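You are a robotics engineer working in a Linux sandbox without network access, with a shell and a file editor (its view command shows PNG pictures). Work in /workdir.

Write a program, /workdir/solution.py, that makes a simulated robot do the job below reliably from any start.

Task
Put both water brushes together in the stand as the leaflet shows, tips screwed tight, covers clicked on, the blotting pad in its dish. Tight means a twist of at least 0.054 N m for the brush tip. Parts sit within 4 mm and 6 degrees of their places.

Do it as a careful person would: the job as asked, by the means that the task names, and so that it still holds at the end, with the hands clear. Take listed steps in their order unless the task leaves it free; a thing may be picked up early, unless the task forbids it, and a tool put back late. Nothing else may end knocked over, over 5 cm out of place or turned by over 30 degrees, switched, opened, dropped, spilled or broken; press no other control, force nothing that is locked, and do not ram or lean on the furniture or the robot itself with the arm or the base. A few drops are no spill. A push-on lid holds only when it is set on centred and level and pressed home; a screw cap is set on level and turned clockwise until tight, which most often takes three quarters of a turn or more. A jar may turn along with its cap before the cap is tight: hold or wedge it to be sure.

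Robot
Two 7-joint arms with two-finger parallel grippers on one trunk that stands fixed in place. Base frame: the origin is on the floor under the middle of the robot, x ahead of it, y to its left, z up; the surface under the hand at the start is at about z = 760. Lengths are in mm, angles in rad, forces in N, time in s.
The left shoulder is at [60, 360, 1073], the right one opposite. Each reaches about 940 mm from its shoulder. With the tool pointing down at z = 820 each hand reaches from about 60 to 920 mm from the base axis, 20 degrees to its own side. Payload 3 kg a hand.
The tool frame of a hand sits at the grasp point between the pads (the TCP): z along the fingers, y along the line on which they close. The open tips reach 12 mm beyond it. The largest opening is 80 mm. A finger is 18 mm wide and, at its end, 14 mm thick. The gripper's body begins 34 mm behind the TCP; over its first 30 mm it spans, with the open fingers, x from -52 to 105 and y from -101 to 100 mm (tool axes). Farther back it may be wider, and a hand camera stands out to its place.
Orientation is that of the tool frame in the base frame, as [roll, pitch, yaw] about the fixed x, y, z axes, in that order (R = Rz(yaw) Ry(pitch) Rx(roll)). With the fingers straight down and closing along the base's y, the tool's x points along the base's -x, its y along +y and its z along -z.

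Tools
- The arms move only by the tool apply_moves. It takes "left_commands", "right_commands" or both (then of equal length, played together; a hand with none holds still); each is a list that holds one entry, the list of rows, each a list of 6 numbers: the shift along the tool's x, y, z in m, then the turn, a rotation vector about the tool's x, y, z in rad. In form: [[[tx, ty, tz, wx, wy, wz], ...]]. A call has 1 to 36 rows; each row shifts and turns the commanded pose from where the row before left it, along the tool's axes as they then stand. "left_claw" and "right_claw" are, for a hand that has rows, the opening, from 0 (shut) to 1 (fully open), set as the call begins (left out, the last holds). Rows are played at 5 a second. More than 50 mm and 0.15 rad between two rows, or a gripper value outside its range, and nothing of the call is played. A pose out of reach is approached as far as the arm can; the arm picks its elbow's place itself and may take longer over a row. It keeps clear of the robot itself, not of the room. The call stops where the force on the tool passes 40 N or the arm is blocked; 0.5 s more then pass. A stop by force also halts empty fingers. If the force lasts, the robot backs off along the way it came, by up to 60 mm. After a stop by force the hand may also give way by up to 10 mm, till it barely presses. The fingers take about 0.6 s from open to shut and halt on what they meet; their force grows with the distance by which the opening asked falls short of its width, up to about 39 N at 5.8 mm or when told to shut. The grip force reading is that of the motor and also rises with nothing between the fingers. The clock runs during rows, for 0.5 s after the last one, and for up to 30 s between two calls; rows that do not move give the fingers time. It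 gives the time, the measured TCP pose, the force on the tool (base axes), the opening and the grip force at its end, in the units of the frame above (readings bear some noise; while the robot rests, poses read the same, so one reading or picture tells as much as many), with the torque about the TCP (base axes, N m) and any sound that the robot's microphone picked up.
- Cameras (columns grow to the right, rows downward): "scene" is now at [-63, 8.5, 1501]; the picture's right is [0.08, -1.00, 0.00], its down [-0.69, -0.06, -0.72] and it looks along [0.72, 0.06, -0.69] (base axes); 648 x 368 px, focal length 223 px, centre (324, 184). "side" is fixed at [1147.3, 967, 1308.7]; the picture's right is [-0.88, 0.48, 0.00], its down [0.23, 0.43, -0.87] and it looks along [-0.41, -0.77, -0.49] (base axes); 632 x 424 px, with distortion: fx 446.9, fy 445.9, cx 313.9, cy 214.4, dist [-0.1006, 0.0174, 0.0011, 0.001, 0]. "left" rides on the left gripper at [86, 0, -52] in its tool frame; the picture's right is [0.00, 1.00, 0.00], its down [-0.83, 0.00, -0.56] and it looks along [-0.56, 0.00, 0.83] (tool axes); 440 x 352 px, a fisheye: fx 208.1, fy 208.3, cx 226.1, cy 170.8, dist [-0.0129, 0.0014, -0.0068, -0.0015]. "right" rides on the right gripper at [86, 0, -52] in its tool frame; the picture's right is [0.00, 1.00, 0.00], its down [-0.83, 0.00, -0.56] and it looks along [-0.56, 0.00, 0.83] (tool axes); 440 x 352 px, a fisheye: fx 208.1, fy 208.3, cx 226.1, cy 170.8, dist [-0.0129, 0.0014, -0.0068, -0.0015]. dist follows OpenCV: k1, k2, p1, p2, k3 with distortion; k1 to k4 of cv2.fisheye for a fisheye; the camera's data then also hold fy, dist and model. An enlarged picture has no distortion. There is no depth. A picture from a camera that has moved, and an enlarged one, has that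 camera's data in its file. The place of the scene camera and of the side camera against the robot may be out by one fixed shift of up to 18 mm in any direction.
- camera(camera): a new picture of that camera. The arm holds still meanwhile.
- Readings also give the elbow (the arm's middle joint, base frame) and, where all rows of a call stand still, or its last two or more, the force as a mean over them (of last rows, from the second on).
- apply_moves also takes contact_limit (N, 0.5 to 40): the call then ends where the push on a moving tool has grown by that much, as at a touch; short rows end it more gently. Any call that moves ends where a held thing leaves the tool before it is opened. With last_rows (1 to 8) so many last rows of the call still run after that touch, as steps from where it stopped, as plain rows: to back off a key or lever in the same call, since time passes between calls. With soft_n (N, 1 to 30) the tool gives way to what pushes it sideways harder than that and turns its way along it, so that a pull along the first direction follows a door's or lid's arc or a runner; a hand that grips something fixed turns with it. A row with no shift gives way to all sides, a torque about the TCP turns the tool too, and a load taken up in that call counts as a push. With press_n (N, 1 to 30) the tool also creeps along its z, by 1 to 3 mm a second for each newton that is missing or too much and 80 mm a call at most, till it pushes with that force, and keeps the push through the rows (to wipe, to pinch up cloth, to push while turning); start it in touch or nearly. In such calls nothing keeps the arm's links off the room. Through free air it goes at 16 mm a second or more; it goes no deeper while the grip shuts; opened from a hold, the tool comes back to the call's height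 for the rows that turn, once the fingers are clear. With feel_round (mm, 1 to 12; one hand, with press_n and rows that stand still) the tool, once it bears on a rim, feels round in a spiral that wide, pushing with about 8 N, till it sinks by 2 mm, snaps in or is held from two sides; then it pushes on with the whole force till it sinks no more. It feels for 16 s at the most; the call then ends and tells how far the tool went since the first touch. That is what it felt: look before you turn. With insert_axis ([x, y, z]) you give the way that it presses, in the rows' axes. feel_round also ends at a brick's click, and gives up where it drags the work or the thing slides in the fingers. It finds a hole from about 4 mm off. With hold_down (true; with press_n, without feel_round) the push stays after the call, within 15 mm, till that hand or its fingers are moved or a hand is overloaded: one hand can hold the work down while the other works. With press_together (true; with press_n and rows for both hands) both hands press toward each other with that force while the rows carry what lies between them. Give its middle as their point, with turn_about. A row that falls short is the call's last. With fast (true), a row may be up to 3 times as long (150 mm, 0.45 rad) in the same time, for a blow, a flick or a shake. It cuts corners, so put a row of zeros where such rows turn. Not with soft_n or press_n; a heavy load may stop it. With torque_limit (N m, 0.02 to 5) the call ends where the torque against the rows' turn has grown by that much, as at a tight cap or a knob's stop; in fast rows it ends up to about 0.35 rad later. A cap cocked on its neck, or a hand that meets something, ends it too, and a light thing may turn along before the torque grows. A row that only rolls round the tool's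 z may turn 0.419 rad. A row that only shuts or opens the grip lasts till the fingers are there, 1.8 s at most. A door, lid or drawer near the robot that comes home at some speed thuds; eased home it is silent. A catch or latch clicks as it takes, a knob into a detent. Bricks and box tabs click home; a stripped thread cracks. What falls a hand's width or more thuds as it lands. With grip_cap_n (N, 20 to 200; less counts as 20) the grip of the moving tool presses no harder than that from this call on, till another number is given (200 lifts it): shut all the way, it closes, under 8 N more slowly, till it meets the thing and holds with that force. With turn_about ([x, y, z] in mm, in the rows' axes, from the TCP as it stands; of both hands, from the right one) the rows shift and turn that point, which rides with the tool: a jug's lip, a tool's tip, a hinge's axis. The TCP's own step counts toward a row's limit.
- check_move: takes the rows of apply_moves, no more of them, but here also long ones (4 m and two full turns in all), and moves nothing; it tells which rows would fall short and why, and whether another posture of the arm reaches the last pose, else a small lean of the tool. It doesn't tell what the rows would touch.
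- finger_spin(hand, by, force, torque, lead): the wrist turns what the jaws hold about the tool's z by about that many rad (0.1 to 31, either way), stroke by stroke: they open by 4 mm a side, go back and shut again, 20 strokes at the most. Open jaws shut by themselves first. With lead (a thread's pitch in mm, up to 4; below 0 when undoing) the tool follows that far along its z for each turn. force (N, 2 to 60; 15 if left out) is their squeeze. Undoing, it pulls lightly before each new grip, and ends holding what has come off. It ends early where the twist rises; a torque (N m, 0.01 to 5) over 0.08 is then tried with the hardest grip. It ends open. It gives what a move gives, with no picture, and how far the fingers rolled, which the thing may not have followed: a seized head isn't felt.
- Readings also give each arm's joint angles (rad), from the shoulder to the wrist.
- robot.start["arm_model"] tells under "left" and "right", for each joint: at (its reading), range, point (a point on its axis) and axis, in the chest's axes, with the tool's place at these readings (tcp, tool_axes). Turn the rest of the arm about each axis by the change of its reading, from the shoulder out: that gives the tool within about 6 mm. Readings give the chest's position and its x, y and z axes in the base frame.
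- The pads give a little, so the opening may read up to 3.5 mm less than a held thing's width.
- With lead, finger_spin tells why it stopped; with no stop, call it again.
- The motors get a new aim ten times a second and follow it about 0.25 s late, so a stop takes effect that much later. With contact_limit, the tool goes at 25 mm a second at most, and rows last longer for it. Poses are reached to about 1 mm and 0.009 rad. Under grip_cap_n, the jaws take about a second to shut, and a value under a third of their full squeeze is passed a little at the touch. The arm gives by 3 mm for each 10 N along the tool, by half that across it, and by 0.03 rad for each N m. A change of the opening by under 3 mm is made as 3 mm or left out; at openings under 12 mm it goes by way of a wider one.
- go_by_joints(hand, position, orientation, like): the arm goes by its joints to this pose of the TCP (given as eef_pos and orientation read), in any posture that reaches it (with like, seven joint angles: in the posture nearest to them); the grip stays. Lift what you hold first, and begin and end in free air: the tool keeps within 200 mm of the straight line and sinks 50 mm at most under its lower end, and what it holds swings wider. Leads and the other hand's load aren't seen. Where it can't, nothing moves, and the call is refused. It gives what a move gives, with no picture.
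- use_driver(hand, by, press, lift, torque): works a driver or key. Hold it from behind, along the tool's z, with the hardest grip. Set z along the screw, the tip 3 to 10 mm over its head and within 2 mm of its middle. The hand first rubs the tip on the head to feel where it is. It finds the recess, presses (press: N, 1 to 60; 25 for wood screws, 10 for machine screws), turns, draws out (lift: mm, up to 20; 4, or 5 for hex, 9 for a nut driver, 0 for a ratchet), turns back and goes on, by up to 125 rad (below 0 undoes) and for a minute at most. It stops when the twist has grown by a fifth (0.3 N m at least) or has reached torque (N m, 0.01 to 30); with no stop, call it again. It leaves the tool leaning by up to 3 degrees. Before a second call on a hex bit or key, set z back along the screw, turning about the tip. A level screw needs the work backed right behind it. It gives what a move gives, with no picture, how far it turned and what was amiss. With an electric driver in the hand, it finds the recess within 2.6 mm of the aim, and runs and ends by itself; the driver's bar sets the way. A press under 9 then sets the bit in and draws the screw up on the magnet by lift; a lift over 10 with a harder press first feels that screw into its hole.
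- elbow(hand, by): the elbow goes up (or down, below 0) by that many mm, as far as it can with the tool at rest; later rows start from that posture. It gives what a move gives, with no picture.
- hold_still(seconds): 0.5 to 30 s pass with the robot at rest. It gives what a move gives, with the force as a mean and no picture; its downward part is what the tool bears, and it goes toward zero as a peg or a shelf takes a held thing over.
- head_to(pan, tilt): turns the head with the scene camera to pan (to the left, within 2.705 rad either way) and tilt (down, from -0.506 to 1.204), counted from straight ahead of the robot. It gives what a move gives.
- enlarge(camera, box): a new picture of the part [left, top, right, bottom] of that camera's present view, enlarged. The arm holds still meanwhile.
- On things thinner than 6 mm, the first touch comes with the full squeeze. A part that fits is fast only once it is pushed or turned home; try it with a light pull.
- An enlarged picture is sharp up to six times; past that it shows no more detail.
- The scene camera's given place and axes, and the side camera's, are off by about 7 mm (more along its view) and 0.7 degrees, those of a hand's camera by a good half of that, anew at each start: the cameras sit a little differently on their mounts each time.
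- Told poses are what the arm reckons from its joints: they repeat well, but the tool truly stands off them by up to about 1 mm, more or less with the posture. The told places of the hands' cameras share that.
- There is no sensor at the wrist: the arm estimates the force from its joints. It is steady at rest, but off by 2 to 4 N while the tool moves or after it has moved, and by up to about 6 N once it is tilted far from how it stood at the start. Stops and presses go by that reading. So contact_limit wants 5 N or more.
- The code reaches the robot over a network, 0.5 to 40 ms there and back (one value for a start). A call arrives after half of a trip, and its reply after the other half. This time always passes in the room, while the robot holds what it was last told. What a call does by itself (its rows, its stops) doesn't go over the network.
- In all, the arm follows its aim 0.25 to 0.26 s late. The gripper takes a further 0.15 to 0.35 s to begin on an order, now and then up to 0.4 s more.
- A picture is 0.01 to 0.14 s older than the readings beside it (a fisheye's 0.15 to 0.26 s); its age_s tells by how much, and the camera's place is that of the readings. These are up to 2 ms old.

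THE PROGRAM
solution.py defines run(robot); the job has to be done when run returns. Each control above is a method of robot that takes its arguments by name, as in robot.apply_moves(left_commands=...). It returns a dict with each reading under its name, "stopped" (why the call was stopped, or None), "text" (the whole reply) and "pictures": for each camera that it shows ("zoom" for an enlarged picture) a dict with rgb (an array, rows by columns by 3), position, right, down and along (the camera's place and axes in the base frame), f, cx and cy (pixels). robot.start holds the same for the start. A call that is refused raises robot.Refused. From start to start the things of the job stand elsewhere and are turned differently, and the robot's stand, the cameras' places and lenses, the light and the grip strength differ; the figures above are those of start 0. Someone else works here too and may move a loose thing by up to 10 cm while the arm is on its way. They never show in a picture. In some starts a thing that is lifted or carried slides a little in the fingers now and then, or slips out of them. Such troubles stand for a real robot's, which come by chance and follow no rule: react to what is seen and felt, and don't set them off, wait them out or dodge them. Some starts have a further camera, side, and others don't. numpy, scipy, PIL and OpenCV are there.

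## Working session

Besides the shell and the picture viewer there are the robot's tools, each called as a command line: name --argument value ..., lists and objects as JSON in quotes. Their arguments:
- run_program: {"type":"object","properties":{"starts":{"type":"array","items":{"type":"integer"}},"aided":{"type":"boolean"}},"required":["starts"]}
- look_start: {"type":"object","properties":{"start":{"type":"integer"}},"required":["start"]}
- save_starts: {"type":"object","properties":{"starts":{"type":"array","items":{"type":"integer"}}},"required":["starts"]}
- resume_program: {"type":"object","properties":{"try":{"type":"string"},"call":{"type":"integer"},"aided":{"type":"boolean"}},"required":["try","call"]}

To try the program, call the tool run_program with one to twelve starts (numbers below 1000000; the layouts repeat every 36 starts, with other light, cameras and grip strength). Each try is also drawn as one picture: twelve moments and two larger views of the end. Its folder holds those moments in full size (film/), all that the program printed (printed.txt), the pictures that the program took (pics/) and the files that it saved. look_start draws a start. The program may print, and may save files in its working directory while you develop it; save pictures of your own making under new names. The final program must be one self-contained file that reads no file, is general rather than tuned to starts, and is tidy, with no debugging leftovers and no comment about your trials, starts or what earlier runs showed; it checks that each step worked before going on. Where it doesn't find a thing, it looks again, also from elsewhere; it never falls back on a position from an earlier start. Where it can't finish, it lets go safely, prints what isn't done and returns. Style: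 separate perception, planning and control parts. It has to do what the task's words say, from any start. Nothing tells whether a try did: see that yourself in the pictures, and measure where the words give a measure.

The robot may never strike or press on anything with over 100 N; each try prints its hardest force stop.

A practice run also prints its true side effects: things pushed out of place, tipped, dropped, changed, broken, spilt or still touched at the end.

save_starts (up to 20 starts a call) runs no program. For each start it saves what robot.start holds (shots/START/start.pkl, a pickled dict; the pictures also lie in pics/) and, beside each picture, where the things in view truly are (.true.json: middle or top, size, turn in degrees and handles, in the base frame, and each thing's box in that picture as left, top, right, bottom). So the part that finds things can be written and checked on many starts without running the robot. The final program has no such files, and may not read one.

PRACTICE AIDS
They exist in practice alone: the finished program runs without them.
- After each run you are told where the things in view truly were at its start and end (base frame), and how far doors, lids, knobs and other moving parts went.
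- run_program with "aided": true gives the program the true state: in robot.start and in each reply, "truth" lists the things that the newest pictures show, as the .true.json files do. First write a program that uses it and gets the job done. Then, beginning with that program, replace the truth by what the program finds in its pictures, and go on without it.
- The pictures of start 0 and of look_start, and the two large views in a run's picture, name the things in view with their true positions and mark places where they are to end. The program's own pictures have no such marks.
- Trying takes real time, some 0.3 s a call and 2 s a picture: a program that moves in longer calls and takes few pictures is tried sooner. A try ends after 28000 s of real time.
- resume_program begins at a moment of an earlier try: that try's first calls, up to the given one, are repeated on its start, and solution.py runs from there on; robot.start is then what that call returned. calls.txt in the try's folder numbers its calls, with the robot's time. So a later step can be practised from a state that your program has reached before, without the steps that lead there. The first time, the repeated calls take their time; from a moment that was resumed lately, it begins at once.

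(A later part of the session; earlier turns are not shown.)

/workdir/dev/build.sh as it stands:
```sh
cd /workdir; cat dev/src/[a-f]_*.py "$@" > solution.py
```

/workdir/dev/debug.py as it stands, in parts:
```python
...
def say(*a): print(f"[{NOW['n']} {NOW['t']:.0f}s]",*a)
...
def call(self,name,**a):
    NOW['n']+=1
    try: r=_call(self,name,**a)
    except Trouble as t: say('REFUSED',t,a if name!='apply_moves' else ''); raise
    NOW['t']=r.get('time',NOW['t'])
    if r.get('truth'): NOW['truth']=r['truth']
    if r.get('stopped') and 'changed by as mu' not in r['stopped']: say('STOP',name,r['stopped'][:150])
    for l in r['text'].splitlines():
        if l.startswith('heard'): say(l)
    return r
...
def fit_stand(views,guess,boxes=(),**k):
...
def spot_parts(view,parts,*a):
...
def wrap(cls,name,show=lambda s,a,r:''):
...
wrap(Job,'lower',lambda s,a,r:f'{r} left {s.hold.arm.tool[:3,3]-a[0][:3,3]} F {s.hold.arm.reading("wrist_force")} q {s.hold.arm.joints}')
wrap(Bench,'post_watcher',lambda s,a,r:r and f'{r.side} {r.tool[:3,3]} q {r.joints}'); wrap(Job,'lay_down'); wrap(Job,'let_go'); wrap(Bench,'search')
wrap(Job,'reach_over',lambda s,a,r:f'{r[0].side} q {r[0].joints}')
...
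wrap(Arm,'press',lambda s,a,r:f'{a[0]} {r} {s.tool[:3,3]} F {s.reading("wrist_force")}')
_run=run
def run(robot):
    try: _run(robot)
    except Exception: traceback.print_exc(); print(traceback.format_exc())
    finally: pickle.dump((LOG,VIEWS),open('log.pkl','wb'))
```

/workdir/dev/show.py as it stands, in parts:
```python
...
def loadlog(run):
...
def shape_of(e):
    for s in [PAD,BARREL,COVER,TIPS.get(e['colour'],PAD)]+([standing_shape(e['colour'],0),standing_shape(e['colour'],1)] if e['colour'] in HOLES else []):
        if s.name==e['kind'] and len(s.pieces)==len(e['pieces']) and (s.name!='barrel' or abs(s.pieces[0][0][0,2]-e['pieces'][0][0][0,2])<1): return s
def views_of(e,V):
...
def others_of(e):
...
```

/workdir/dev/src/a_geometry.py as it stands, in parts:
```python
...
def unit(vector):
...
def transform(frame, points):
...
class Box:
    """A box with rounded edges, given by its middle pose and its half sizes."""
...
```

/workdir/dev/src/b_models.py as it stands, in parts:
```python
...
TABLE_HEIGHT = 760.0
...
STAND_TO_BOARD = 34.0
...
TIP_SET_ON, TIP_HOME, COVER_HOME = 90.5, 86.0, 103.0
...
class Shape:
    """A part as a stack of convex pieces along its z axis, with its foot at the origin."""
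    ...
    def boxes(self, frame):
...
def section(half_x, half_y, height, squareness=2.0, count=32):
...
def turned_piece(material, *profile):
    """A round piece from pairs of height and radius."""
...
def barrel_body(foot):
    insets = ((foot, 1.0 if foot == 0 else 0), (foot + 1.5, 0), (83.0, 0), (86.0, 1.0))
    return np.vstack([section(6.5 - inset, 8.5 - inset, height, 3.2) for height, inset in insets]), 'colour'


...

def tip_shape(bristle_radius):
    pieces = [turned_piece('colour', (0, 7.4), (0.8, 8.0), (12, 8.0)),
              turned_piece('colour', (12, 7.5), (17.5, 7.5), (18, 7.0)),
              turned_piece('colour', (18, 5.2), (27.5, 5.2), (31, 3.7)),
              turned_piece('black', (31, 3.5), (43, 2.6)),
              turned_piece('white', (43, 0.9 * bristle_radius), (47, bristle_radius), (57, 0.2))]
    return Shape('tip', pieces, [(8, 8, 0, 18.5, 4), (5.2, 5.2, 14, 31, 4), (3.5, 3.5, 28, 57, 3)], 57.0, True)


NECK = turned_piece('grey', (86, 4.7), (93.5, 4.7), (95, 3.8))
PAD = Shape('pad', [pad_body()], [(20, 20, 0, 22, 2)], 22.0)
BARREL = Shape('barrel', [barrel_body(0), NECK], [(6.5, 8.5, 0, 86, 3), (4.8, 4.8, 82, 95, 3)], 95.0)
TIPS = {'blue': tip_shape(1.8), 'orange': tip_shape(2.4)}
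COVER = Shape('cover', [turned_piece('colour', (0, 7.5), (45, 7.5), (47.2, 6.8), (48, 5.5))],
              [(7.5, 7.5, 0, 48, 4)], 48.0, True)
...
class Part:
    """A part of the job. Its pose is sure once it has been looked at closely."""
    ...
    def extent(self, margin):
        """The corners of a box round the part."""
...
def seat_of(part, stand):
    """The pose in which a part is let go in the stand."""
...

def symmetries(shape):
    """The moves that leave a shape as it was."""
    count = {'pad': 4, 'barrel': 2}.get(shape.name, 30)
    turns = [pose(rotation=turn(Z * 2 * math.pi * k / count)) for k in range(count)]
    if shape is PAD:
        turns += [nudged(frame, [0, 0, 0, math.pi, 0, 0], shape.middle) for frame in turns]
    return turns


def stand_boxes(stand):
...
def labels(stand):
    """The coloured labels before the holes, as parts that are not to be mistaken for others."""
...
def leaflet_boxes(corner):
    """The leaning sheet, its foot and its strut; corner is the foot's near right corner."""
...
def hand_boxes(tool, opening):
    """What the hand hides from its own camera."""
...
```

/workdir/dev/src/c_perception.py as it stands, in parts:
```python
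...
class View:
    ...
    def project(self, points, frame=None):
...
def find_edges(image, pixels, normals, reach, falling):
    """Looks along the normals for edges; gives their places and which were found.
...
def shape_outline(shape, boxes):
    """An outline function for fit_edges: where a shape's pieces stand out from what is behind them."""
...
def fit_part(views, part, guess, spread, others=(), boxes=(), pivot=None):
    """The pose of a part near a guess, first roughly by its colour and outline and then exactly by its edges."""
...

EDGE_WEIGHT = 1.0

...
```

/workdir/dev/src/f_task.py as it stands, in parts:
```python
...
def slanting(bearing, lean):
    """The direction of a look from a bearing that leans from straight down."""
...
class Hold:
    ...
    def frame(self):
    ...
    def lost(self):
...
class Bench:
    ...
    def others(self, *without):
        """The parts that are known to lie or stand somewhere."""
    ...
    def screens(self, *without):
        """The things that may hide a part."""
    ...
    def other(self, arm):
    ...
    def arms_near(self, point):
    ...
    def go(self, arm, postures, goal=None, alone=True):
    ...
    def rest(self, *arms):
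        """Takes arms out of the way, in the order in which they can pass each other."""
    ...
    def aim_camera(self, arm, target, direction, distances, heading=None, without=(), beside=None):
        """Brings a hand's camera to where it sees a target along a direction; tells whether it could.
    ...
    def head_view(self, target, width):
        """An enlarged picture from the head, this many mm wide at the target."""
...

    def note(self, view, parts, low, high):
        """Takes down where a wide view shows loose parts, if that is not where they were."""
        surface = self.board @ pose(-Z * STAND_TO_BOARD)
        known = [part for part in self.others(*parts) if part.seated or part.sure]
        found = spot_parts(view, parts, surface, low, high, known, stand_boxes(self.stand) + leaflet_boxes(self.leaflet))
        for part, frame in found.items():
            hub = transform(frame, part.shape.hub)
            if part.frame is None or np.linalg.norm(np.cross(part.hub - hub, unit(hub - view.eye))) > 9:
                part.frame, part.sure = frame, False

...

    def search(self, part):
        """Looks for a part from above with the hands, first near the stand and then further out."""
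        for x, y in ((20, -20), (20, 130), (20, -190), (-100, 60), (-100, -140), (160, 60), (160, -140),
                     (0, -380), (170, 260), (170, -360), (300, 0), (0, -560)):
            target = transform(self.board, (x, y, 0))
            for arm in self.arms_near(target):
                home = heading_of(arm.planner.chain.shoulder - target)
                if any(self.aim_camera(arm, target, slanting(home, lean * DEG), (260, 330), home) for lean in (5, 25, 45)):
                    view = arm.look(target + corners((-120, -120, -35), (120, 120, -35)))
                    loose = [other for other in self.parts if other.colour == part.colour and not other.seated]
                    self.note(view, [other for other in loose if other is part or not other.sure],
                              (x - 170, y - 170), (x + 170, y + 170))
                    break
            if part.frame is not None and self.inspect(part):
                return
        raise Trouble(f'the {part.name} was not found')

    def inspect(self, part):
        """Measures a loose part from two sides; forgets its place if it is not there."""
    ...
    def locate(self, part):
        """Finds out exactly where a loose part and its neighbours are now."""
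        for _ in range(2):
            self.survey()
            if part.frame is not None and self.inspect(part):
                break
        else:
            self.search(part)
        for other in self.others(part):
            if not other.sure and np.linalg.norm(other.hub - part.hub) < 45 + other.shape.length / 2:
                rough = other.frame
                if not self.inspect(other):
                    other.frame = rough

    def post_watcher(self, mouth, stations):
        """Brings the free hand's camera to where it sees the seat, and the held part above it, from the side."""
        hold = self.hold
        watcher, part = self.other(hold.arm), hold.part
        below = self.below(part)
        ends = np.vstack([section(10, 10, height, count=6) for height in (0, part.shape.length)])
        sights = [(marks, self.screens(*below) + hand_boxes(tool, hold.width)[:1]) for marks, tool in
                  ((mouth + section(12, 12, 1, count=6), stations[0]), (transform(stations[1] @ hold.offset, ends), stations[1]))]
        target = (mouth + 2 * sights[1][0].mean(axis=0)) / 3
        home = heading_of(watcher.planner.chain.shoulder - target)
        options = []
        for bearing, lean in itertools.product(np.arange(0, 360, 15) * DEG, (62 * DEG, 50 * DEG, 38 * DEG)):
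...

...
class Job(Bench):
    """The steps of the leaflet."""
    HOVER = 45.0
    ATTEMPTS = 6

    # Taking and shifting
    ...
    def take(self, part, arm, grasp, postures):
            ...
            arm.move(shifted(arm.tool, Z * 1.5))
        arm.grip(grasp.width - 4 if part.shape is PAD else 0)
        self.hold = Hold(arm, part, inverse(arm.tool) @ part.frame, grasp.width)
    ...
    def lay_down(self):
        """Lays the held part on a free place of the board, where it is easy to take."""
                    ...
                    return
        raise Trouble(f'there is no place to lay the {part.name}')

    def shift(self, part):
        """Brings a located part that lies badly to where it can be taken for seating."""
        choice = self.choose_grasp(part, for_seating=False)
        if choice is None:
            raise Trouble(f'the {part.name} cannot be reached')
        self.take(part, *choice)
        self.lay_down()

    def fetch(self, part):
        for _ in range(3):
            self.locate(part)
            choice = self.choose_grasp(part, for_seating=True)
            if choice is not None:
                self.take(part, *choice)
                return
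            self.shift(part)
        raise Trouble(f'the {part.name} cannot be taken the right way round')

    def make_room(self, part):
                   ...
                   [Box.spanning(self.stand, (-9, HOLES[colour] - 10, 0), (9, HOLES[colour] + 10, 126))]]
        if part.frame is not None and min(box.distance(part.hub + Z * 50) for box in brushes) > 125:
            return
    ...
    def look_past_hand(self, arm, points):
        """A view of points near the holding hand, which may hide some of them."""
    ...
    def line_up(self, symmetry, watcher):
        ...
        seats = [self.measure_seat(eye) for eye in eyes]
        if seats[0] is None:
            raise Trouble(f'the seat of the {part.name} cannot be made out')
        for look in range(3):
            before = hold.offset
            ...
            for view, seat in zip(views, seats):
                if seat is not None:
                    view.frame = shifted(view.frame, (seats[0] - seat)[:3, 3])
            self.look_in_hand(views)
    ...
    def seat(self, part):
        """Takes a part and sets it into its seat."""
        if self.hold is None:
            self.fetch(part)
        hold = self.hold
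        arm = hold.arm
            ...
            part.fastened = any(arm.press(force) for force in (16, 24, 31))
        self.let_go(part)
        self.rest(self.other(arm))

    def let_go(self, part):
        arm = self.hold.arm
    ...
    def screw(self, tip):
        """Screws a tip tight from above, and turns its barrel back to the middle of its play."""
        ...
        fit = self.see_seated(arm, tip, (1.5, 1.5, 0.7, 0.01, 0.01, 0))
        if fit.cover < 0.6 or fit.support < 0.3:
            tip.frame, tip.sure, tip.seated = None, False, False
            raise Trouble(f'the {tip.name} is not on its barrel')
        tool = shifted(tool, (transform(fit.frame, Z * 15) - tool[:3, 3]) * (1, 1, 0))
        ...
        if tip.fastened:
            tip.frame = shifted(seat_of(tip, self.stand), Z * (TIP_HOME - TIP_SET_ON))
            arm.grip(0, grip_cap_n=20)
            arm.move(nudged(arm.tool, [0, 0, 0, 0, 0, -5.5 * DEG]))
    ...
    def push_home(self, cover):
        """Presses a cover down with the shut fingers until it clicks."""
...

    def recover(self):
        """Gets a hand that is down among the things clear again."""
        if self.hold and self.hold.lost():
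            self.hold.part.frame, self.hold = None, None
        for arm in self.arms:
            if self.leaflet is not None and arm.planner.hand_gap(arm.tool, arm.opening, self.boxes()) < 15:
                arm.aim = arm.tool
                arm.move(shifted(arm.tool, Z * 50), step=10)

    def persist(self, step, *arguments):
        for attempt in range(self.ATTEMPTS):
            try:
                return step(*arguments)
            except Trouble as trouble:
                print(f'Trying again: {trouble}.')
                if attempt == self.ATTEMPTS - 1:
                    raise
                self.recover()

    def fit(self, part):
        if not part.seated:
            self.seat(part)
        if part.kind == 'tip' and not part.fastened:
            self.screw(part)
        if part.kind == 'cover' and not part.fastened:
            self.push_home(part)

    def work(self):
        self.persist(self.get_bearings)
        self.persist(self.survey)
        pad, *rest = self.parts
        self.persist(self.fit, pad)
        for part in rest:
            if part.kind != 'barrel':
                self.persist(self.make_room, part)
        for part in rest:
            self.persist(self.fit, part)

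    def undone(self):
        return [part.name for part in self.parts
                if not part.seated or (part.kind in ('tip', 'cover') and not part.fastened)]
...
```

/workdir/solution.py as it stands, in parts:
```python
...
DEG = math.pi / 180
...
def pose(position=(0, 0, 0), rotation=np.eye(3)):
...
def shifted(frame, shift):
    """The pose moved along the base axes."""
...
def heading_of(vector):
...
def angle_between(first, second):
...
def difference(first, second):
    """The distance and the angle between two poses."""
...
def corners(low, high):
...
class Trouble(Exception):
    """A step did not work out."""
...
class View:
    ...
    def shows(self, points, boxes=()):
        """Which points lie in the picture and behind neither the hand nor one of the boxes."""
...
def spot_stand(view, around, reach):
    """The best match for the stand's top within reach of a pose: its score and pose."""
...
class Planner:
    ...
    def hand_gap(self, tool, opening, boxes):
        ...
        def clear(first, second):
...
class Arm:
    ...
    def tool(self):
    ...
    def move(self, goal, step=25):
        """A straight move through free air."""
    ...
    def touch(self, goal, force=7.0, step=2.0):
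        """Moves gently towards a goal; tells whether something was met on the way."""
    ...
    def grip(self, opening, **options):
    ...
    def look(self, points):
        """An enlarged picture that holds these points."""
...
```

View /tmp/m.png

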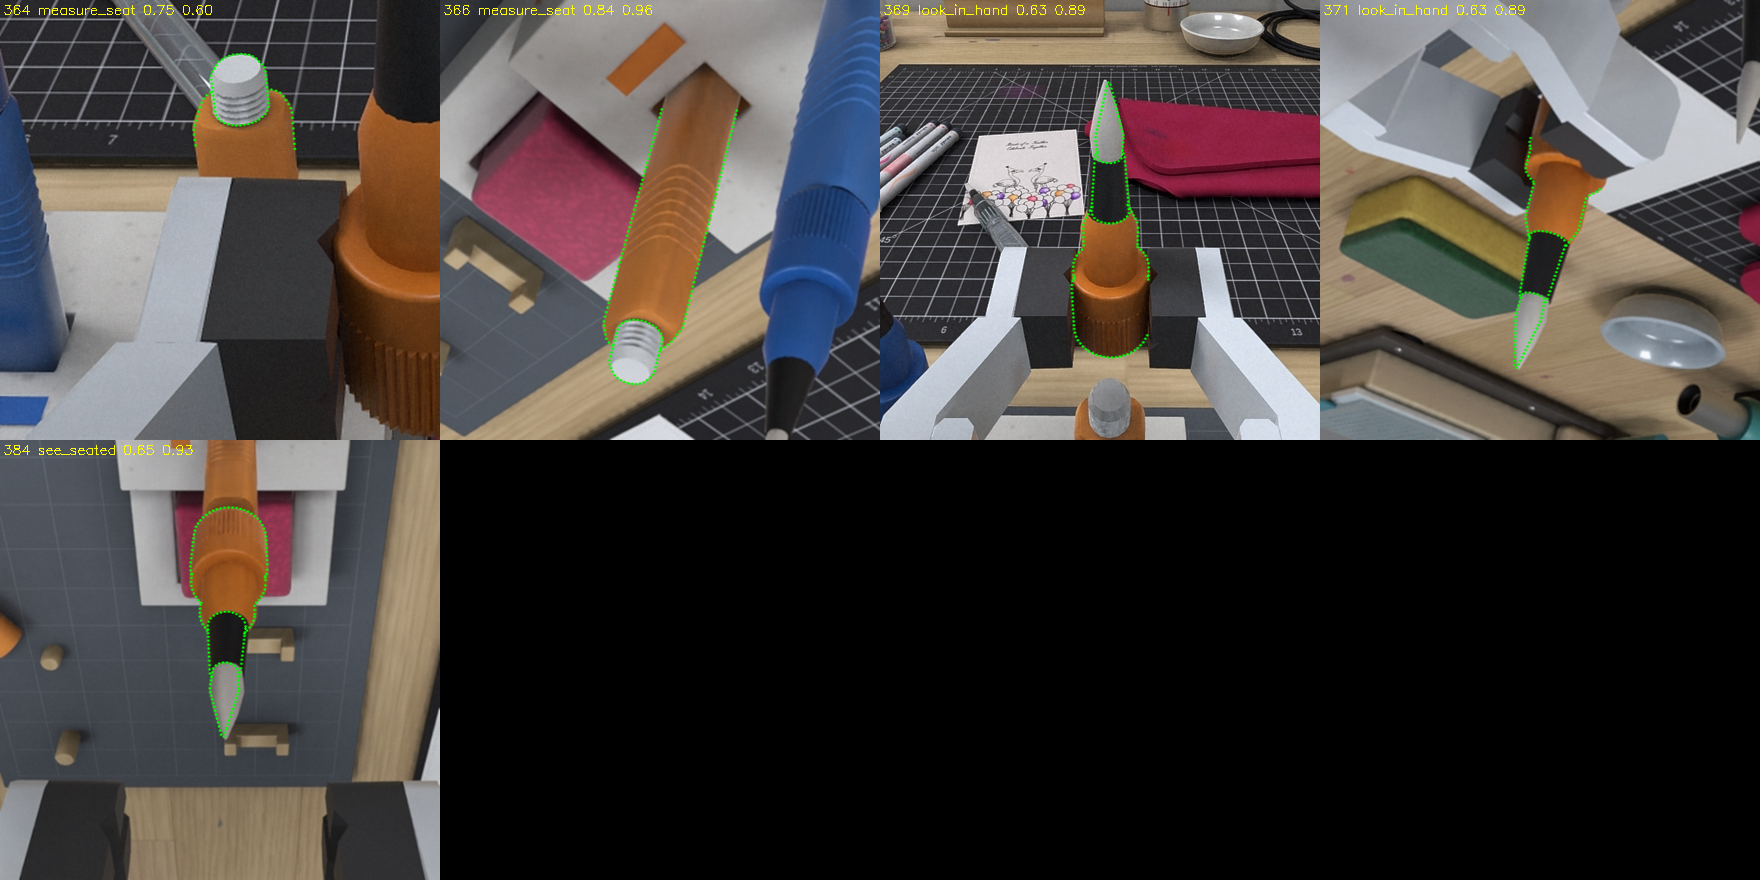

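```bash
cd /workdir; sed -i 's/^EDGE_WEIGHT = 1.0/EDGE_WEIGHT = 1.5/' dev/src/c_perception.py; cat > dev/profile.py <<'EOF'
import sys; args=sys.argv[1:]; sys.argv=['x']; __name__='x'
exec(open('/workdir/dev/show.py').read())
import collections
acc=collections.defaultdict(list)
for run in args:
  L,V=loadlog(run)
  for e in L:
    if e['what']=='fit' and e['views'] and e['support']>0.6 and e['kind'] in('tip','cover','barrel') and not(run=='022' and max(e['views'])>470) and e['who']!='measure_seat':
        shape=shape_of(e); part=Part(shape,e['colour']); vs=views_of(e,V); boxes=[Box(f,h) for f,h in e['boxes']]
        fr=fit_part(vs,part,e['frame'],np.array(e['spread'])*0.5,others_of(e),boxes,e['pivot']).frame
        for v in vs:
            P,N=shape_outline(shape,boxes)(v,fr)
            if not len(P): continue
            W=transform(fr,P); U=v.project(W); sc=v.focal/((W-v.eye)@v.frame[:3,2])
            E,ok=find_edges(v.rgb,U,N,max(2,0.9*sc.mean()),False); miss=((E-U)*N).sum(1)/sc
            ax=unit(v.project(W+fr[:3,2])-U); c=(ax*N).sum(1); sin=np.linalg.norm(np.cross(unit(W-v.eye),fr[:3,2]),axis=1)
            for p,m,k,o,s in zip(P,miss,c,ok,sin):
                if not o: continue
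                key=(e['kind'],e['colour'] if e['kind']=='tip' else '')
                if abs(k)<0.3: acc[key+('side',round(p[2]/(2 if e['kind']=='tip' else 8))*(2 if e['kind']=='tip' else 8))].append(m)
                elif abs(k)>0.8 and s>0.5: acc[key+('up' if k>0 else 'down',round(p[2]))].append(m)
last=None
for k in sorted(acc):
    if len(acc[k])>=8:
        if k[:3]!=last: print('\n',k[:3],end=' '); last=k[:3]
        print(f'{k[3]}:{np.median(acc[k]):+.2f}',end=' ')
EOF
OMP_NUM_THREADS=1 python3 dev/profile.py 022 021 020
```

```text
 ('barrel', '', 'down') 0:+0.06 2:-0.04 86:-0.00 
 ('barrel', '', 'side') 0:+0.09 8:+0.11 16:+0.08 24:+0.14 32:+0.15 40:+0.14 48:+0.13 56:+0.14 64:+0.15 72:+0.07 80:+0.06 88:+0.19 96:+0.13 
 ('barrel', '', 'up') 86:-0.02 94:-0.01 95:+0.02 
 ('cover', '', 'down') 0:-0.01 
 ('cover', '', 'side') 0:+0.04 8:+0.11 16:+0.11 24:+0.11 32:+0.10 40:+0.09 48:+0.04 
 ('cover', '', 'up') 47:-0.01 48:-0.06 
 ('tip', 'blue', 'down') 0:+0.02 1:+0.04 31:+0.25 43:-0.04 
 ('tip', 'blue', 'side') 0:+0.00 2:+0.05 4:+0.07 6:+0.07 8:+0.08 10:-0.01 12:+0.06 14:+0.55 16:+0.45 18:+0.16 20:+0.35 22:+0.29 24:+0.29 26:+0.28 28:+0.15 32:+0.39 34:+0.14 36:-0.04 38:-0.19 40:-0.37 42:-0.58 44:+0.06 46:+0.11 48:+0.14 50:+0.13 52:+0.12 54:+0.05 56:+0.03 
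 ('tip', 'blue', 'up') 18:-0.20 31:+0.12 43:-0.56 
 ('tip', 'orange', 'down') 0:+0.04 1:+0.01 31:+0.01 43:-0.01 
 ('tip', 'orange', 'side') 0:+0.04 2:+0.10 4:+0.11 6:+0.11 8:+0.10 10:+0.09 12:+0.15 14:+0.47 16:+0.48 18:+0.29 20:+0.26 22:+0.24 24:+0.29 26:+0.25 28:+0.27 32:+0.26 34:+0.28 36:+0.31 38:+0.28 40:+0.26 42:+0.21 44:+0.31 46:+0.28 48:+0.23 50:+0.20 52:+0.22 54:+0.07 56:-0.02 
 ('tip', 'orange', 'up') 18:-0.18 31:+0.05 43:-0.10 
```

```bash
cd /workdir; python3 - <<'EOF'
p='/workdir/dev/src/b_models.py'; s=open(p).read()
a=s.index("def tip_shape("); b=s.index("NECK =")
s=s[:a]+'''def tip_shape(bristle_radius):
    pieces = [turned_piece('colour', (0, 7.4), (0.8, 8.05), (17.2, 8.0), (17.9, 7.1)),
              turned_piece('colour', (17.9, 5.45), (27.5, 5.45), (31, 3.9)),
              turned_piece('black', (31, 3.85), (43, 1.03 * bristle_radius)),
              turned_piece('white', (43, 0.9 * bristle_radius), (47, bristle_radius), (57, 0.2))]
    return Shape('tip', pieces, [(8, 8, 0, 18.5, 4), (5.4, 5.4, 14, 31, 4), (3.7, 3.7, 28, 57, 3)], 57.0, True)


'''+s[b:]
s=s.replace("TIPS = {'blue': tip_shape(1.8), 'orange': tip_shape(2.4)}","TIPS = {'blue': tip_shape(1.92), 'orange': tip_shape(2.68)}")
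s=s.replace("section(6.5 - inset, 8.5 - inset, height, 3.2)","section(6.55 - inset, 8.55 - inset, height, 3.4)")
s=s.replace("turned_piece('grey', (86, 4.7), (93.5, 4.7), (95, 3.8))","turned_piece('grey', (86, 4.85), (93.5, 4.85), (95, 3.8))")
s=s.replace("(0, 7.5), (45, 7.5), (47.2, 6.8)","(0, 7.55), (45, 7.6), (47.2, 6.8)")
open(p,'w').write(s)
p='/workdir/dev/show.py'; s=open(p).read()
s=s.replace("len(s.pieces)==len(e['pieces']) and ","")
open(p,'w').write(s)
EOF
export OMP_NUM_THREADS=1; python3 dev/profile.py 022 021 020 & python3 dev/bench_fit.py 022 0 470 look_in_hand "(1.5,)"; wait
```

```text
[84, 86] pad    | w1.5 sup 0.62-0.66 d 0.5 a 0.1 tilt 7.0 0.4s
[89, 91] pad    | w1.5 sup 0.65-0.67 d 0.0 a 0.0 tilt 0.1 0.4s
[134, 136] barrel | w1.5 sup 0.78-0.78 d 0.0 a 0.0 tilt 0.3 0.4s
[182, 184] barrel | w1.5 sup 0.79-0.80 d 0.0 a 0.0 tilt 0.6 0.4s
[295, 297] tip    | w1.5 sup 0.81-0.82 d 0.0 a 0.0 tilt 1.2 0.5s
[300, 302] tip    | w1.5 sup 0.82-0.82 d 0.0 a 0.0 tilt 2.9 0.5s
[305, 307] tip    | w1.5 sup 0.80-0.81 d 0.0 a 0.0 tilt 0.2 0.5s
[369, 371] tip    | w1.5 sup 0.75-0.79 d 0.1 a 0.4 tilt 1.5 0.5s

 ('barrel', '', 'down') 0:+0.05 2:-0.03 86:-0.03 
 ('barrel', '', 'side') 0:+0.01 8:+0.03 16:+0.02 24:+0.05 32:+0.05 40:+0.04 48:+0.04 56:+0.04 64:+0.05 72:+0.02 80:+0.02 88:+0.08 96:+0.03 
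 ('barrel', '', 'up') 86:-0.08 94:-0.01 95:-0.02 
 ('cover', '', 'down') 0:-0.01 
 ('cover', '', 'side') 0:+0.04 8:+0.09 16:+0.07 24:+0.05 32:+0.03 40:+0.02 48:-0.02 
 ('cover', '', 'up') 47:+0.01 48:-0.06 
 ('tip', 'blue', 'down') 0:-0.01 1:+0.02 31:+0.04 43:-0.06 
 ('tip', 'blue', 'side') 0:-0.00 2:+0.07 4:+0.08 6:+0.13 8:+0.09 10:+0.05 12:+0.07 14:+0.07 16:+0.04 18:-0.13 20:+0.06 22:+0.04 24:+0.02 26:+0.02 28:-0.07 32:+0.10 34:+0.04 36:+0.02 38:+0.01 40:+0.00 42:-0.07 44:-0.03 46:+0.00 48:+0.04 50:+0.06 52:+0.07 54:+0.04 56:+0.00 
 ('tip', 'blue', 'up') 17:-0.32 18:-0.44 31:+0.06 43:-0.04 
 ('tip', 'orange', 'down') 0:+0.04 1:-0.01 31:-0.07 43:+0.02 
 ('tip', 'orange', 'side') 0:+0.02 2:+0.08 4:+0.09 6:+0.07 8:+0.07 10:+0.06 12:+0.05 14:+0.04 16:+0.02 18:-0.12 20:+0.02 22:+0.01 24:+0.02 26:+0.04 28:-0.08 32:+0.06 34:-0.00 36:+0.07 38:+0.07 40:+0.08 42:+0.07 44:+0.17 46:+0.28 48:+0.23 50:+0.25 52:+0.21 54:+0.11 56:-0.02 
 ('tip', 'orange', 'up') 17:-0.30 18:-0.51 31:+0.09 43:+0.03 
```

```bash
cd /workdir; python3 - <<'EOF'
p='/workdir/dev/src/b_models.py'; s=open(p).read()
s=s.replace("(43, 1.03 * bristle_radius))","(43, 0.35 + 0.85 * bristle_radius))").replace("tip_shape(2.68)","tip_shape(2.9)")
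s=s.replace('''def symmetries(shape):''','''def place_of(part, stand):
    """The pose of a seated part; a tip sinks as it is screwed tight."""
    sunk = TIP_SET_ON - TIP_HOME if part.kind == 'tip' and part.fastened else 0.0
    return shifted(seat_of(part, stand), -Z * sunk)


def symmetries(shape):''')
open(p,'w').write(s)

p='/workdir/dev/src/f_task.py'; s=open(p).read()
a=s.index("    def note(self"); b=s.index("    def search(self")
s=s[:a]+'''    def follow_stand(self, frame, tolerance):
        """Takes a new pose of the stand down if it has been moved; tells whether it has."""
        distance, angle = difference(frame, self.stand)
        if distance < tolerance and angle < tolerance * 0.7 * DEG:
            return False
        self.stand = frame
        for part in self.parts:
            if part.seated:
                part.frame = place_of(part, frame)
        return True

    def track_stand(self, view):
        """Looks for the stand in a wide view; tells whether it has been moved."""
        score, seen = spot_stand(view, self.stand, 130)
        if score < 0.5:
            return False
        seated = [box for part in self.parts if part.seated for box in part.shape.boxes(place_of(part, seen))]
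        fit = fit_stand([view], seen, seated, spread=(3, 3, 0, 0, 0, 0.05), reaches=(5, 3, 2))
        return fit.support > 0.55 and self.follow_stand(fit.frame, 5)

    def note(self, view, parts, low, high):
        """Takes down where a wide view shows loose parts, if that is not where they were."""
        known = [part for part in self.others(*parts) if part.seated or part.sure] + labels(self.stand)
        found = spot_parts(view, parts, self.board @ pose(-Z * STAND_TO_BOARD), low, high, known,
                           stand_boxes(self.stand) + leaflet_boxes(self.leaflet))
        known += [Part(part.shape, part.colour, frame) for part, frame in found.items()]
        found |= spot_parts(view, [part for part in parts if part not in found], self.stand, (-70, -150), (70, 90), known, [])
        for part, frame in found.items():
            hub = transform(frame, part.shape.hub)
            if part.frame is None or np.linalg.norm(np.cross(part.hub - hub, unit(hub - view.eye))) > 9:
                part.frame, part.sure = frame, False

    def survey(self):
        """Looks over the bench with the head."""
        view = self.head_view(transform(self.board, (-10, -30, -STAND_TO_BOARD)), 800)
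        self.track_stand(view)
        self.note(view, [part for part in self.parts if not part.seated], (-200, -410), (220, 340))

'''+s[b:]

s=s.replace('''        """Finds out exactly where a loose part and its neighbours are now."""
''','''        """Finds out exactly where a loose part and its neighbours are now."""
        if part.sure and stand_boxes(self.stand)[1].distance(part.hub) < 20 and part.shape is PAD and self.inspect(part):
            return
''')

s=s.replace('''    def post_watcher(self''','''    def misplaced(self, arm, parts):
        """Which seated parts a hand's camera does not see in their places, each with its pose if it shows."""
        outline = transform(self.stand, corners((-42, -115, -16), (42, 58, 0)))
        view = arm.look(np.vstack([outline, *(part.extent(6) for part in parts)]))
        view.screens += hand_boxes(self.other(arm).tool, self.other(arm).opening)
        seated = [box for part in self.others() if part.seated for box in part.shape.boxes(part.frame)]
        stand = fit_stand([view], self.stand, seated, spread=(3, 3, 0, 0, 0, 0.03), reaches=(12, 8, 5, 3, 2))
        if stand.support < 0.45:
            self.track_stand(view)
            return dict.fromkeys(parts)
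        self.follow_stand(stand.frame, 2.5)
        wrong = {}
        for part in parts:
            place, below = place_of(part, stand.frame), self.below(part)
            spread = (2, 2, 2, 0.08, 0.08, 0.04) if part.shape is PAD else (0.8, 0.8, 2, 0.02, 0.02, 0)
            fit = fit_part([view], part, place, spread, below + labels(self.stand), self.screens(part, *below))
            shown = fit.cover > 0.55 and fit.support > 0.35
            distance = np.linalg.norm(transform(fit.frame, part.shape.middle) - transform(place, part.shape.middle))
            if not shown or distance > 3.5 or angle_between(fit.frame[:3, 2], Z) > 6 * DEG:
                wrong[part] = fit.frame if shown else None
        return wrong

    def confirm(self, parts, watcher=None):
        """Makes sure that parts sit in their places; those that no look shows there count as loose again."""
        wrong = self.misplaced(watcher, parts) if watcher else dict.fromkeys(parts)
        for bearing in (165, 215, 125):
            if not wrong:
                return
            target = transform(self.stand, (0, -20, 40))
            slants = [slanting(heading_of(self.stand[:3, 0]) + bearing * DEG, lean * DEG) for lean in (45, 30)]
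            for arm, slant in itertools.product(self.arms_near(target - 100 * slants[0]), slants):
                if self.aim_camera(arm, target, slant, (270, 340), without=self.parts):
                    wrong = self.misplaced(arm, list(wrong))
                    break
        for part, frame in wrong.items():
            if frame is None or part.shape is PAD:
                part.frame, part.sure, part.seated = frame, frame is not None, False
            part.fastened = False
        if wrong:
            raise Trouble(f'the {next(iter(wrong)).name} is not in its place')

    def post_watcher(self''')

s=s.replace("arm.grip(grasp.width - 4 if part.shape is PAD else 0)","arm.grip(0, grip_cap_n=25 if part.shape is PAD else 200)")
s=s.replace('''        raise Trouble(f'there is no place to lay the {part.name}')
''','''        raise Trouble(f'there is no place to lay the {part.name}')

    def set_down(self):
        """Lowers the held part onto whatever is below it, and lets go."""
        hold = self.hold
        arm = hold.arm
        arm.touch(shifted(arm.tool, Z * (TABLE_HEIGHT - arm.tool[2, 3])), force=6)
        arm.grip(hold.width + 12)
        hold.part.frame, self.hold = None, None
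        arm.move(shifted(arm.tool, Z * self.HOVER), step=12)

    def free_hand(self):
        if self.hold:
            try:
                self.lay_down()
            except Trouble:
                self.recover()
                if self.hold:
                    self.set_down()
''')
s=s.replace('''    def fetch(self, part):
        for _ in range(3):''','''    def fetch(self, part):
        """Takes a part in a grasp that is good for seating it, shifting it first where it has to."""
        self.free_hand()
        for _ in range(4):''')
s=s.replace('''        if part.frame is not None and min(box.distance(part.hub + Z * 50)''','''        self.free_hand()
        if part.frame is not None and min(box.distance(part.hub + Z * 50)''')
s=s.replace('''        if seats[0] is None:
            raise Trouble(f'the seat of the {part.name} cannot be made out')
''','''        if seats[-1] is None and self.track_stand(self.look_past_hand(eyes[-1], self.stand[:3, 3] + corners((-150, -150, 0), (150, 150, 0)))):
            raise Trouble('the stand has been moved')
        if all(seat is None for seat in seats):
            raise Trouble(f'the seat of the {part.name} cannot be made out')
        seats = [seat if seat is not None else next(seen for seen in seats if seen is not None) for seat in seats]
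''')
s=s.replace('''                if seat is not None:
                    view.frame = shifted(view.frame, (seats[0] - seat)[:3, 3])''','''                view.frame = shifted(view.frame, (seats[0] - seat)[:3, 3])''')
s=s.replace('''        if self.hold is None:
            self.fetch(part)
        hold = self.hold''','''        if self.hold is None or self.hold.part is not part:
            self.fetch(part)
        hold = self.hold''')
s=s.replace('''        self.let_go(part)
        self.rest(self.other(arm))
''','''        self.let_go(part)
        self.confirm([part], watcher)
        self.rest(self.other(arm))
''')
s=s.replace("            tip.frame = shifted(seat_of(tip, self.stand), Z * (TIP_HOME - TIP_SET_ON))\n","            tip.frame = place_of(tip, self.stand)\n")
s=s.replace('''        if fit.cover < 0.6 or fit.support < 0.3:
            tip.frame, tip.sure, tip.seated = None, False, False
''','''        if fit.cover < 0.6 or fit.support < 0.3:
            self.confirm([tip])
''')
s=s.replace("raise Trouble(f'the {tip.name} is not on its barrel')","raise Trouble(f'the {tip.name} cannot be made out from above')")
a=s.index("    def recover(self")
s=s[:a]+'''    def recover(self):
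        """Notes a part that has slipped out, and gets a hand that is down among the things clear again."""
        self.link.call('hold_still', seconds=1.5)
        if self.hold and self.hold.lost():
            self.hold.part.frame, self.hold.part.sure, self.hold = None, False, None
        for arm in self.arms:
            if self.leaflet is not None and arm.planner.hand_gap(arm.tool, arm.opening, self.boxes()) < 15:
                arm.aim = arm.tool
                arm.touch(shifted(arm.tool, Z * 50), force=15, step=5)

    def persist(self, step, *arguments):
        """Tries a step several times; a held part gets a new grasp after every second failure."""
        for attempt in range(self.ATTEMPTS):
            try:
                if attempt:
                    self.recover()
                    if attempt % 2 == 0:
                        self.free_hand()
                return step(*arguments)
            except Trouble as trouble:
                print(f'Setback: {trouble}.')
                if attempt == self.ATTEMPTS - 1:
                    raise

    def fit(self, part):
        if not part.seated:
            self.seat(part)
        if part.kind == 'tip' and not part.fastened:
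            self.screw(part)
        if part.kind == 'cover' and not part.fastened:
            self.push_home(part)

    def assemble(self):
        """Fits all parts that are not fitted yet, in the leaflet's order, and looks the result over."""
        for part in self.parts:
            if part.kind == 'barrel' and not any(other.seated for other in self.parts[1:]):
                for later in self.parts[3:]:
                    self.persist(self.make_room, later)
            self.persist(self.fit, part)
        self.confirm([part for part in self.parts if part.kind in ('pad', 'cover')])

    def work(self):
        self.persist(self.get_bearings)
        self.persist(self.survey)
        self.persist(self.assemble, attempts=2)

    def undone(self):
        return [part.name for part in self.parts
                if not part.seated or (part.kind in ('tip', 'cover') and not part.fastened)]

    def finish(self):
        """Lays down what is still held and takes the hands clear."""
        for step in (self.recover, self.free_hand, lambda: self.rest(*self.arms)):
            try:
                step()
            except Trouble as trouble:
                print(f'While clearing up: {trouble}.')


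def run(robot):
    job = Job(robot)
    try:
        job.work()
    except Trouble as trouble:
        print(f'Giving up: {trouble}.')
    finally:
        job.finish()
    print(f'Not done: {", ".join(job.undone())}.' if job.undone() else 'Done.')
'''
s=s.replace("def persist(self, step, *arguments):","def persist(self, step, *arguments, attempts=6):").replace("range(self.ATTEMPTS)","range(attempts)").replace("self.ATTEMPTS - 1","attempts - 1").replace("    ATTEMPTS = 6\n","")
open(p,'w').write(s)

p='/workdir/dev/debug.py'; s=open(p).read()
s=s.replace("wrap(Job,'lay_down');","wrap(Bench,'misplaced',lambda s,a,r:f'{[p.name for p in r]}'); wrap(Job,'lay_down');")
s=s.replace("_run=run","""def yaws(s):
    if NOW['truth'] is None: return ''
    s.link.call('camera',camera=s.side); return [(t['centre'],t.get('yaw')) for t in NOW['truth'] if t['name'] in('brush barrel','brush stand')]
wrap(Arm,'spin',lambda s,a,r:yaws(s) if r[1] else '')
wrap(Job,'screw',lambda s,a,r:yaws(min(s.arms,key=lambda m:m.tool[2,3])))
_run=run""")
s=s.replace("    finally: pickle","    finally: print('calls',NOW['n'],'cpu',time.process_time()); pickle")
s=s.replace("say('REFUSED',t,a if name!='apply_moves' else '')","say('REFUSED',str(t)[-40:],np.array(a.get('position',0)),np.array(a.get('like',0)),self.readings[a['hand']+'_joint angles'] if 'hand' in a else '')")
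open(p,'w').write(s)
EOF
sh dev/build.sh dev/debug.py; python3 -m pyflakes solution.py 2>/dev/null | head; python3 -c "import ast;ast.parse(open('/workdir/solution.py').read())"
```

```text
(no output)
```

run_program --starts '[0]' --aided true

```text
start 0: the program ran to its end; ended at 1335 s after 836 calls; force stops 1, the hardest at 40 N; side effects: none; picture: runs/027_start0/film.png
truly, at the start (base frame, mm): blotting pad middle [789.0, 183.0, 777.0], turned 61.0 degrees; brush barrel middle [740.0, 180.0, 780.0], turned -180.0 degrees; brush barrel middle [740.0, -120.0, 780.0], turned 0.0 degrees; brush tip middle [646.0, -179.0, 771.0], turned -100.0 degrees; brush cover middle [746.0, 266.0, 770.0], turned 135.0 degrees; brush tip middle [794.0, -154.0, 770.0], turned 19.0 degrees; brush cover middle [620.0, -64.0, 773.0], turned 37.0 degrees; brush stand middle [730.0, 27.0, 783.0], turned -90.0 degrees; project board middle [700.0, 30.0, 770.0], turned -90.0 degrees; blank white card middle [867.0, -166.0, 765.0], its own corners [[825.0, -222.0, 765.0], [907.0, -223.0, 765.0], [909.0, -110.0, 765.0], [827.0, -109.0, 765.0]], 100% lying open; sponge middle [880.0, -325.0, 776.0]; water brush middle [864.0, 81.0, 772.0], turned 146.0 degrees; water brush leaflet middle [668.0, 528.0, 893.0], turned -89.0 degrees; terry cloth middle [994.0, -68.0, 772.0], its own corners [[1006.0, 27.0, 768.0], [979.0, -119.0, 768.0], [981.0, -202.0, 772.0], [955.0, 9.0, 781.0]], 52% lying open; ink mixing dish middle [1005.0, -285.0, 773.0], turned -90.0 degrees; brush head middle [920.0, 122.0, 772.0], turned 150.0 degrees
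truly, at the end (base frame, mm): blotting pad middle [731.0, -23.0, 785.0], turned 0.0 degrees; brush barrel middle [731.0, 80.0, 821.0], turned 92.0 degrees; brush barrel middle [732.0, 30.0, 821.0], turned 90.0 degrees; brush tip middle [731.0, 80.0, 889.0], turned -161.0 degrees; brush cover middle [731.0, 80.0, 901.0], turned 117.0 degrees; brush tip middle [732.0, 30.0, 889.0], turned 168.0 degrees; brush cover middle [732.0, 30.0, 901.0], turned -165.0 degrees; water brush leaflet middle [668.0, 528.0, 893.0], turned -89.0 degrees
truly, parts that move: embossing folder turns from 0 (shut) to 104 (open) degrees: -0 at the start, -0 to -0 on the way, -0 at the end; press bed slides from 0 (shut) to 235 (open) mm: 0 at the start, 0 to 0 on the way, 0 at the end
fit measure_lying orange cover [621.44 -64.36 773.52] hd 127 tilt 90.7 sup 0.98 cov 0.96 d [-0.61  0.68  0.1 ] [-0.48 -0.66  0.  ] bore 0.34 true [-0.44  0.36 -0.52] yaw 39.0 tilt 90
[774 1245s]  fit measure_lying orange cover [621.84 -64.96 773.38] hd -53 tilt 89.0 sup 0.80 cov 0.96 d [-0.75 -0.64  0.62] [-0.35  0.97 -0.  ] bore 0.00 true [-0.84  0.96 -0.38] yaw 39.0 tilt 90
[774 1245s] choose_grasp orange cover left seating=True off [ 6.95 -0.   26.85] toolz [-0.99  0.   -0.12] open 25 cost 1.0 q [ 0.62  0.73  0.03  1.69  0.03  0.59 -0.32] 
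[788 1266s]  fit take orange cover [621.14 -62.81 774.17] hd 127 tilt 90.5 sup 0.99 cov 0.99 d [0.67 0.7  1.41] [0.13 0.21 0.  ]  true [-0.14 -1.19 -1.17] yaw 39.0 tilt 90
[792 1274s] take orange cover left w 13.9 F 38.5 
[802 1287s] post_watcher right [ 728.2  -74.9 1062.4] q [ 0.08  0.48  0.23  1.57  0.71  0.99 -1.09] 
[805 1289s]  fit measure_seat orange brush [731.29  30.98 845.49] hd 16 tilt 0.5 sup 0.85 cov 0.96 d [1.19 1.08 0.  ] [-0.13  0.45 -0.16]  
[807 1291s]  fit measure_seat orange brush [731.44  30.18 845.49] hd 173 tilt 0.2 sup 0.91 cov 0.91 d [ 1.01  0.22 -0.  ] [-0.02 -0.16 -3.19]  
[812 1295s]  fit look_in_hand orange cover [732.19  30.92 961.94] hd 103 tilt 0.2 sup 0.77 cov 0.92 d [-0.44  0.17 -0.77] [ 0.16  0.24 -0.  ]  true [-0.19 -0.92  0.06] yaw -165.0 tilt 0
[818 1308s] lower True left [0.75 0.09 0.84] F [-0.3 -1.6  7.9] q [ 0.69  0.67 -0.14  1.83 -2.39  0.88 -0.35] 
[819 1311s] heard: snap
[819 1311s] press 16 True [726.3  30.8 904.3] F [ 1.1 -0.8 15.1] 
[821 1316s] let_go orange cover  
[823 1317s]  stand [731.29  55.27 799.99] 0.21 sup 1.00
[823 1317s]  fit misplaced orange cover [731.64  29.82 900.51] hd 76 tilt 1.2 sup 0.98 cov 0.90 d [ 0.26 -0.46 -0.48] [-1.2   0.31 -0.  ]  true [0.36 0.18 0.49] yaw -165.0 tilt 0
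[823 1317s] misplaced right [] 
[830 1325s]  stand [731.46  56.66 799.99] 0.15 sup 1.00
[830 1325s]  fit misplaced magenta pad [731.86 -22.43 783.72] hd 26 tilt 2.6 sup 0.93 cov 0.82 d [ 0.19 -0.79 -1.27] [-1.15  2.28 -1.14]  true [-0.86 -0.57  1.28] yaw 0.0 tilt 0
[830 1325s]  fit misplaced blue cover [731.38  81.32 901.31] hd 6 tilt 1.9 sup 0.96 cov 0.83 d [-0.02 -0.33  0.32] [-0.18  1.9   0.  ]  true [-0.38 -1.32 -0.31] yaw 117.0 tilt 0
[830 1325s]  fit misplaced orange cover [730.11  31.76 902.36] hd -14 tilt 1.5 sup 0.95 cov 0.97 d [-1.42  0.11  1.37] [0.36 1.45 0.01]  true [ 1.89 -1.76 -1.36] yaw -165.0 tilt 0
[830 1325s] misplaced left [] 
Done.
calls 836 cpu 87.225803913
```

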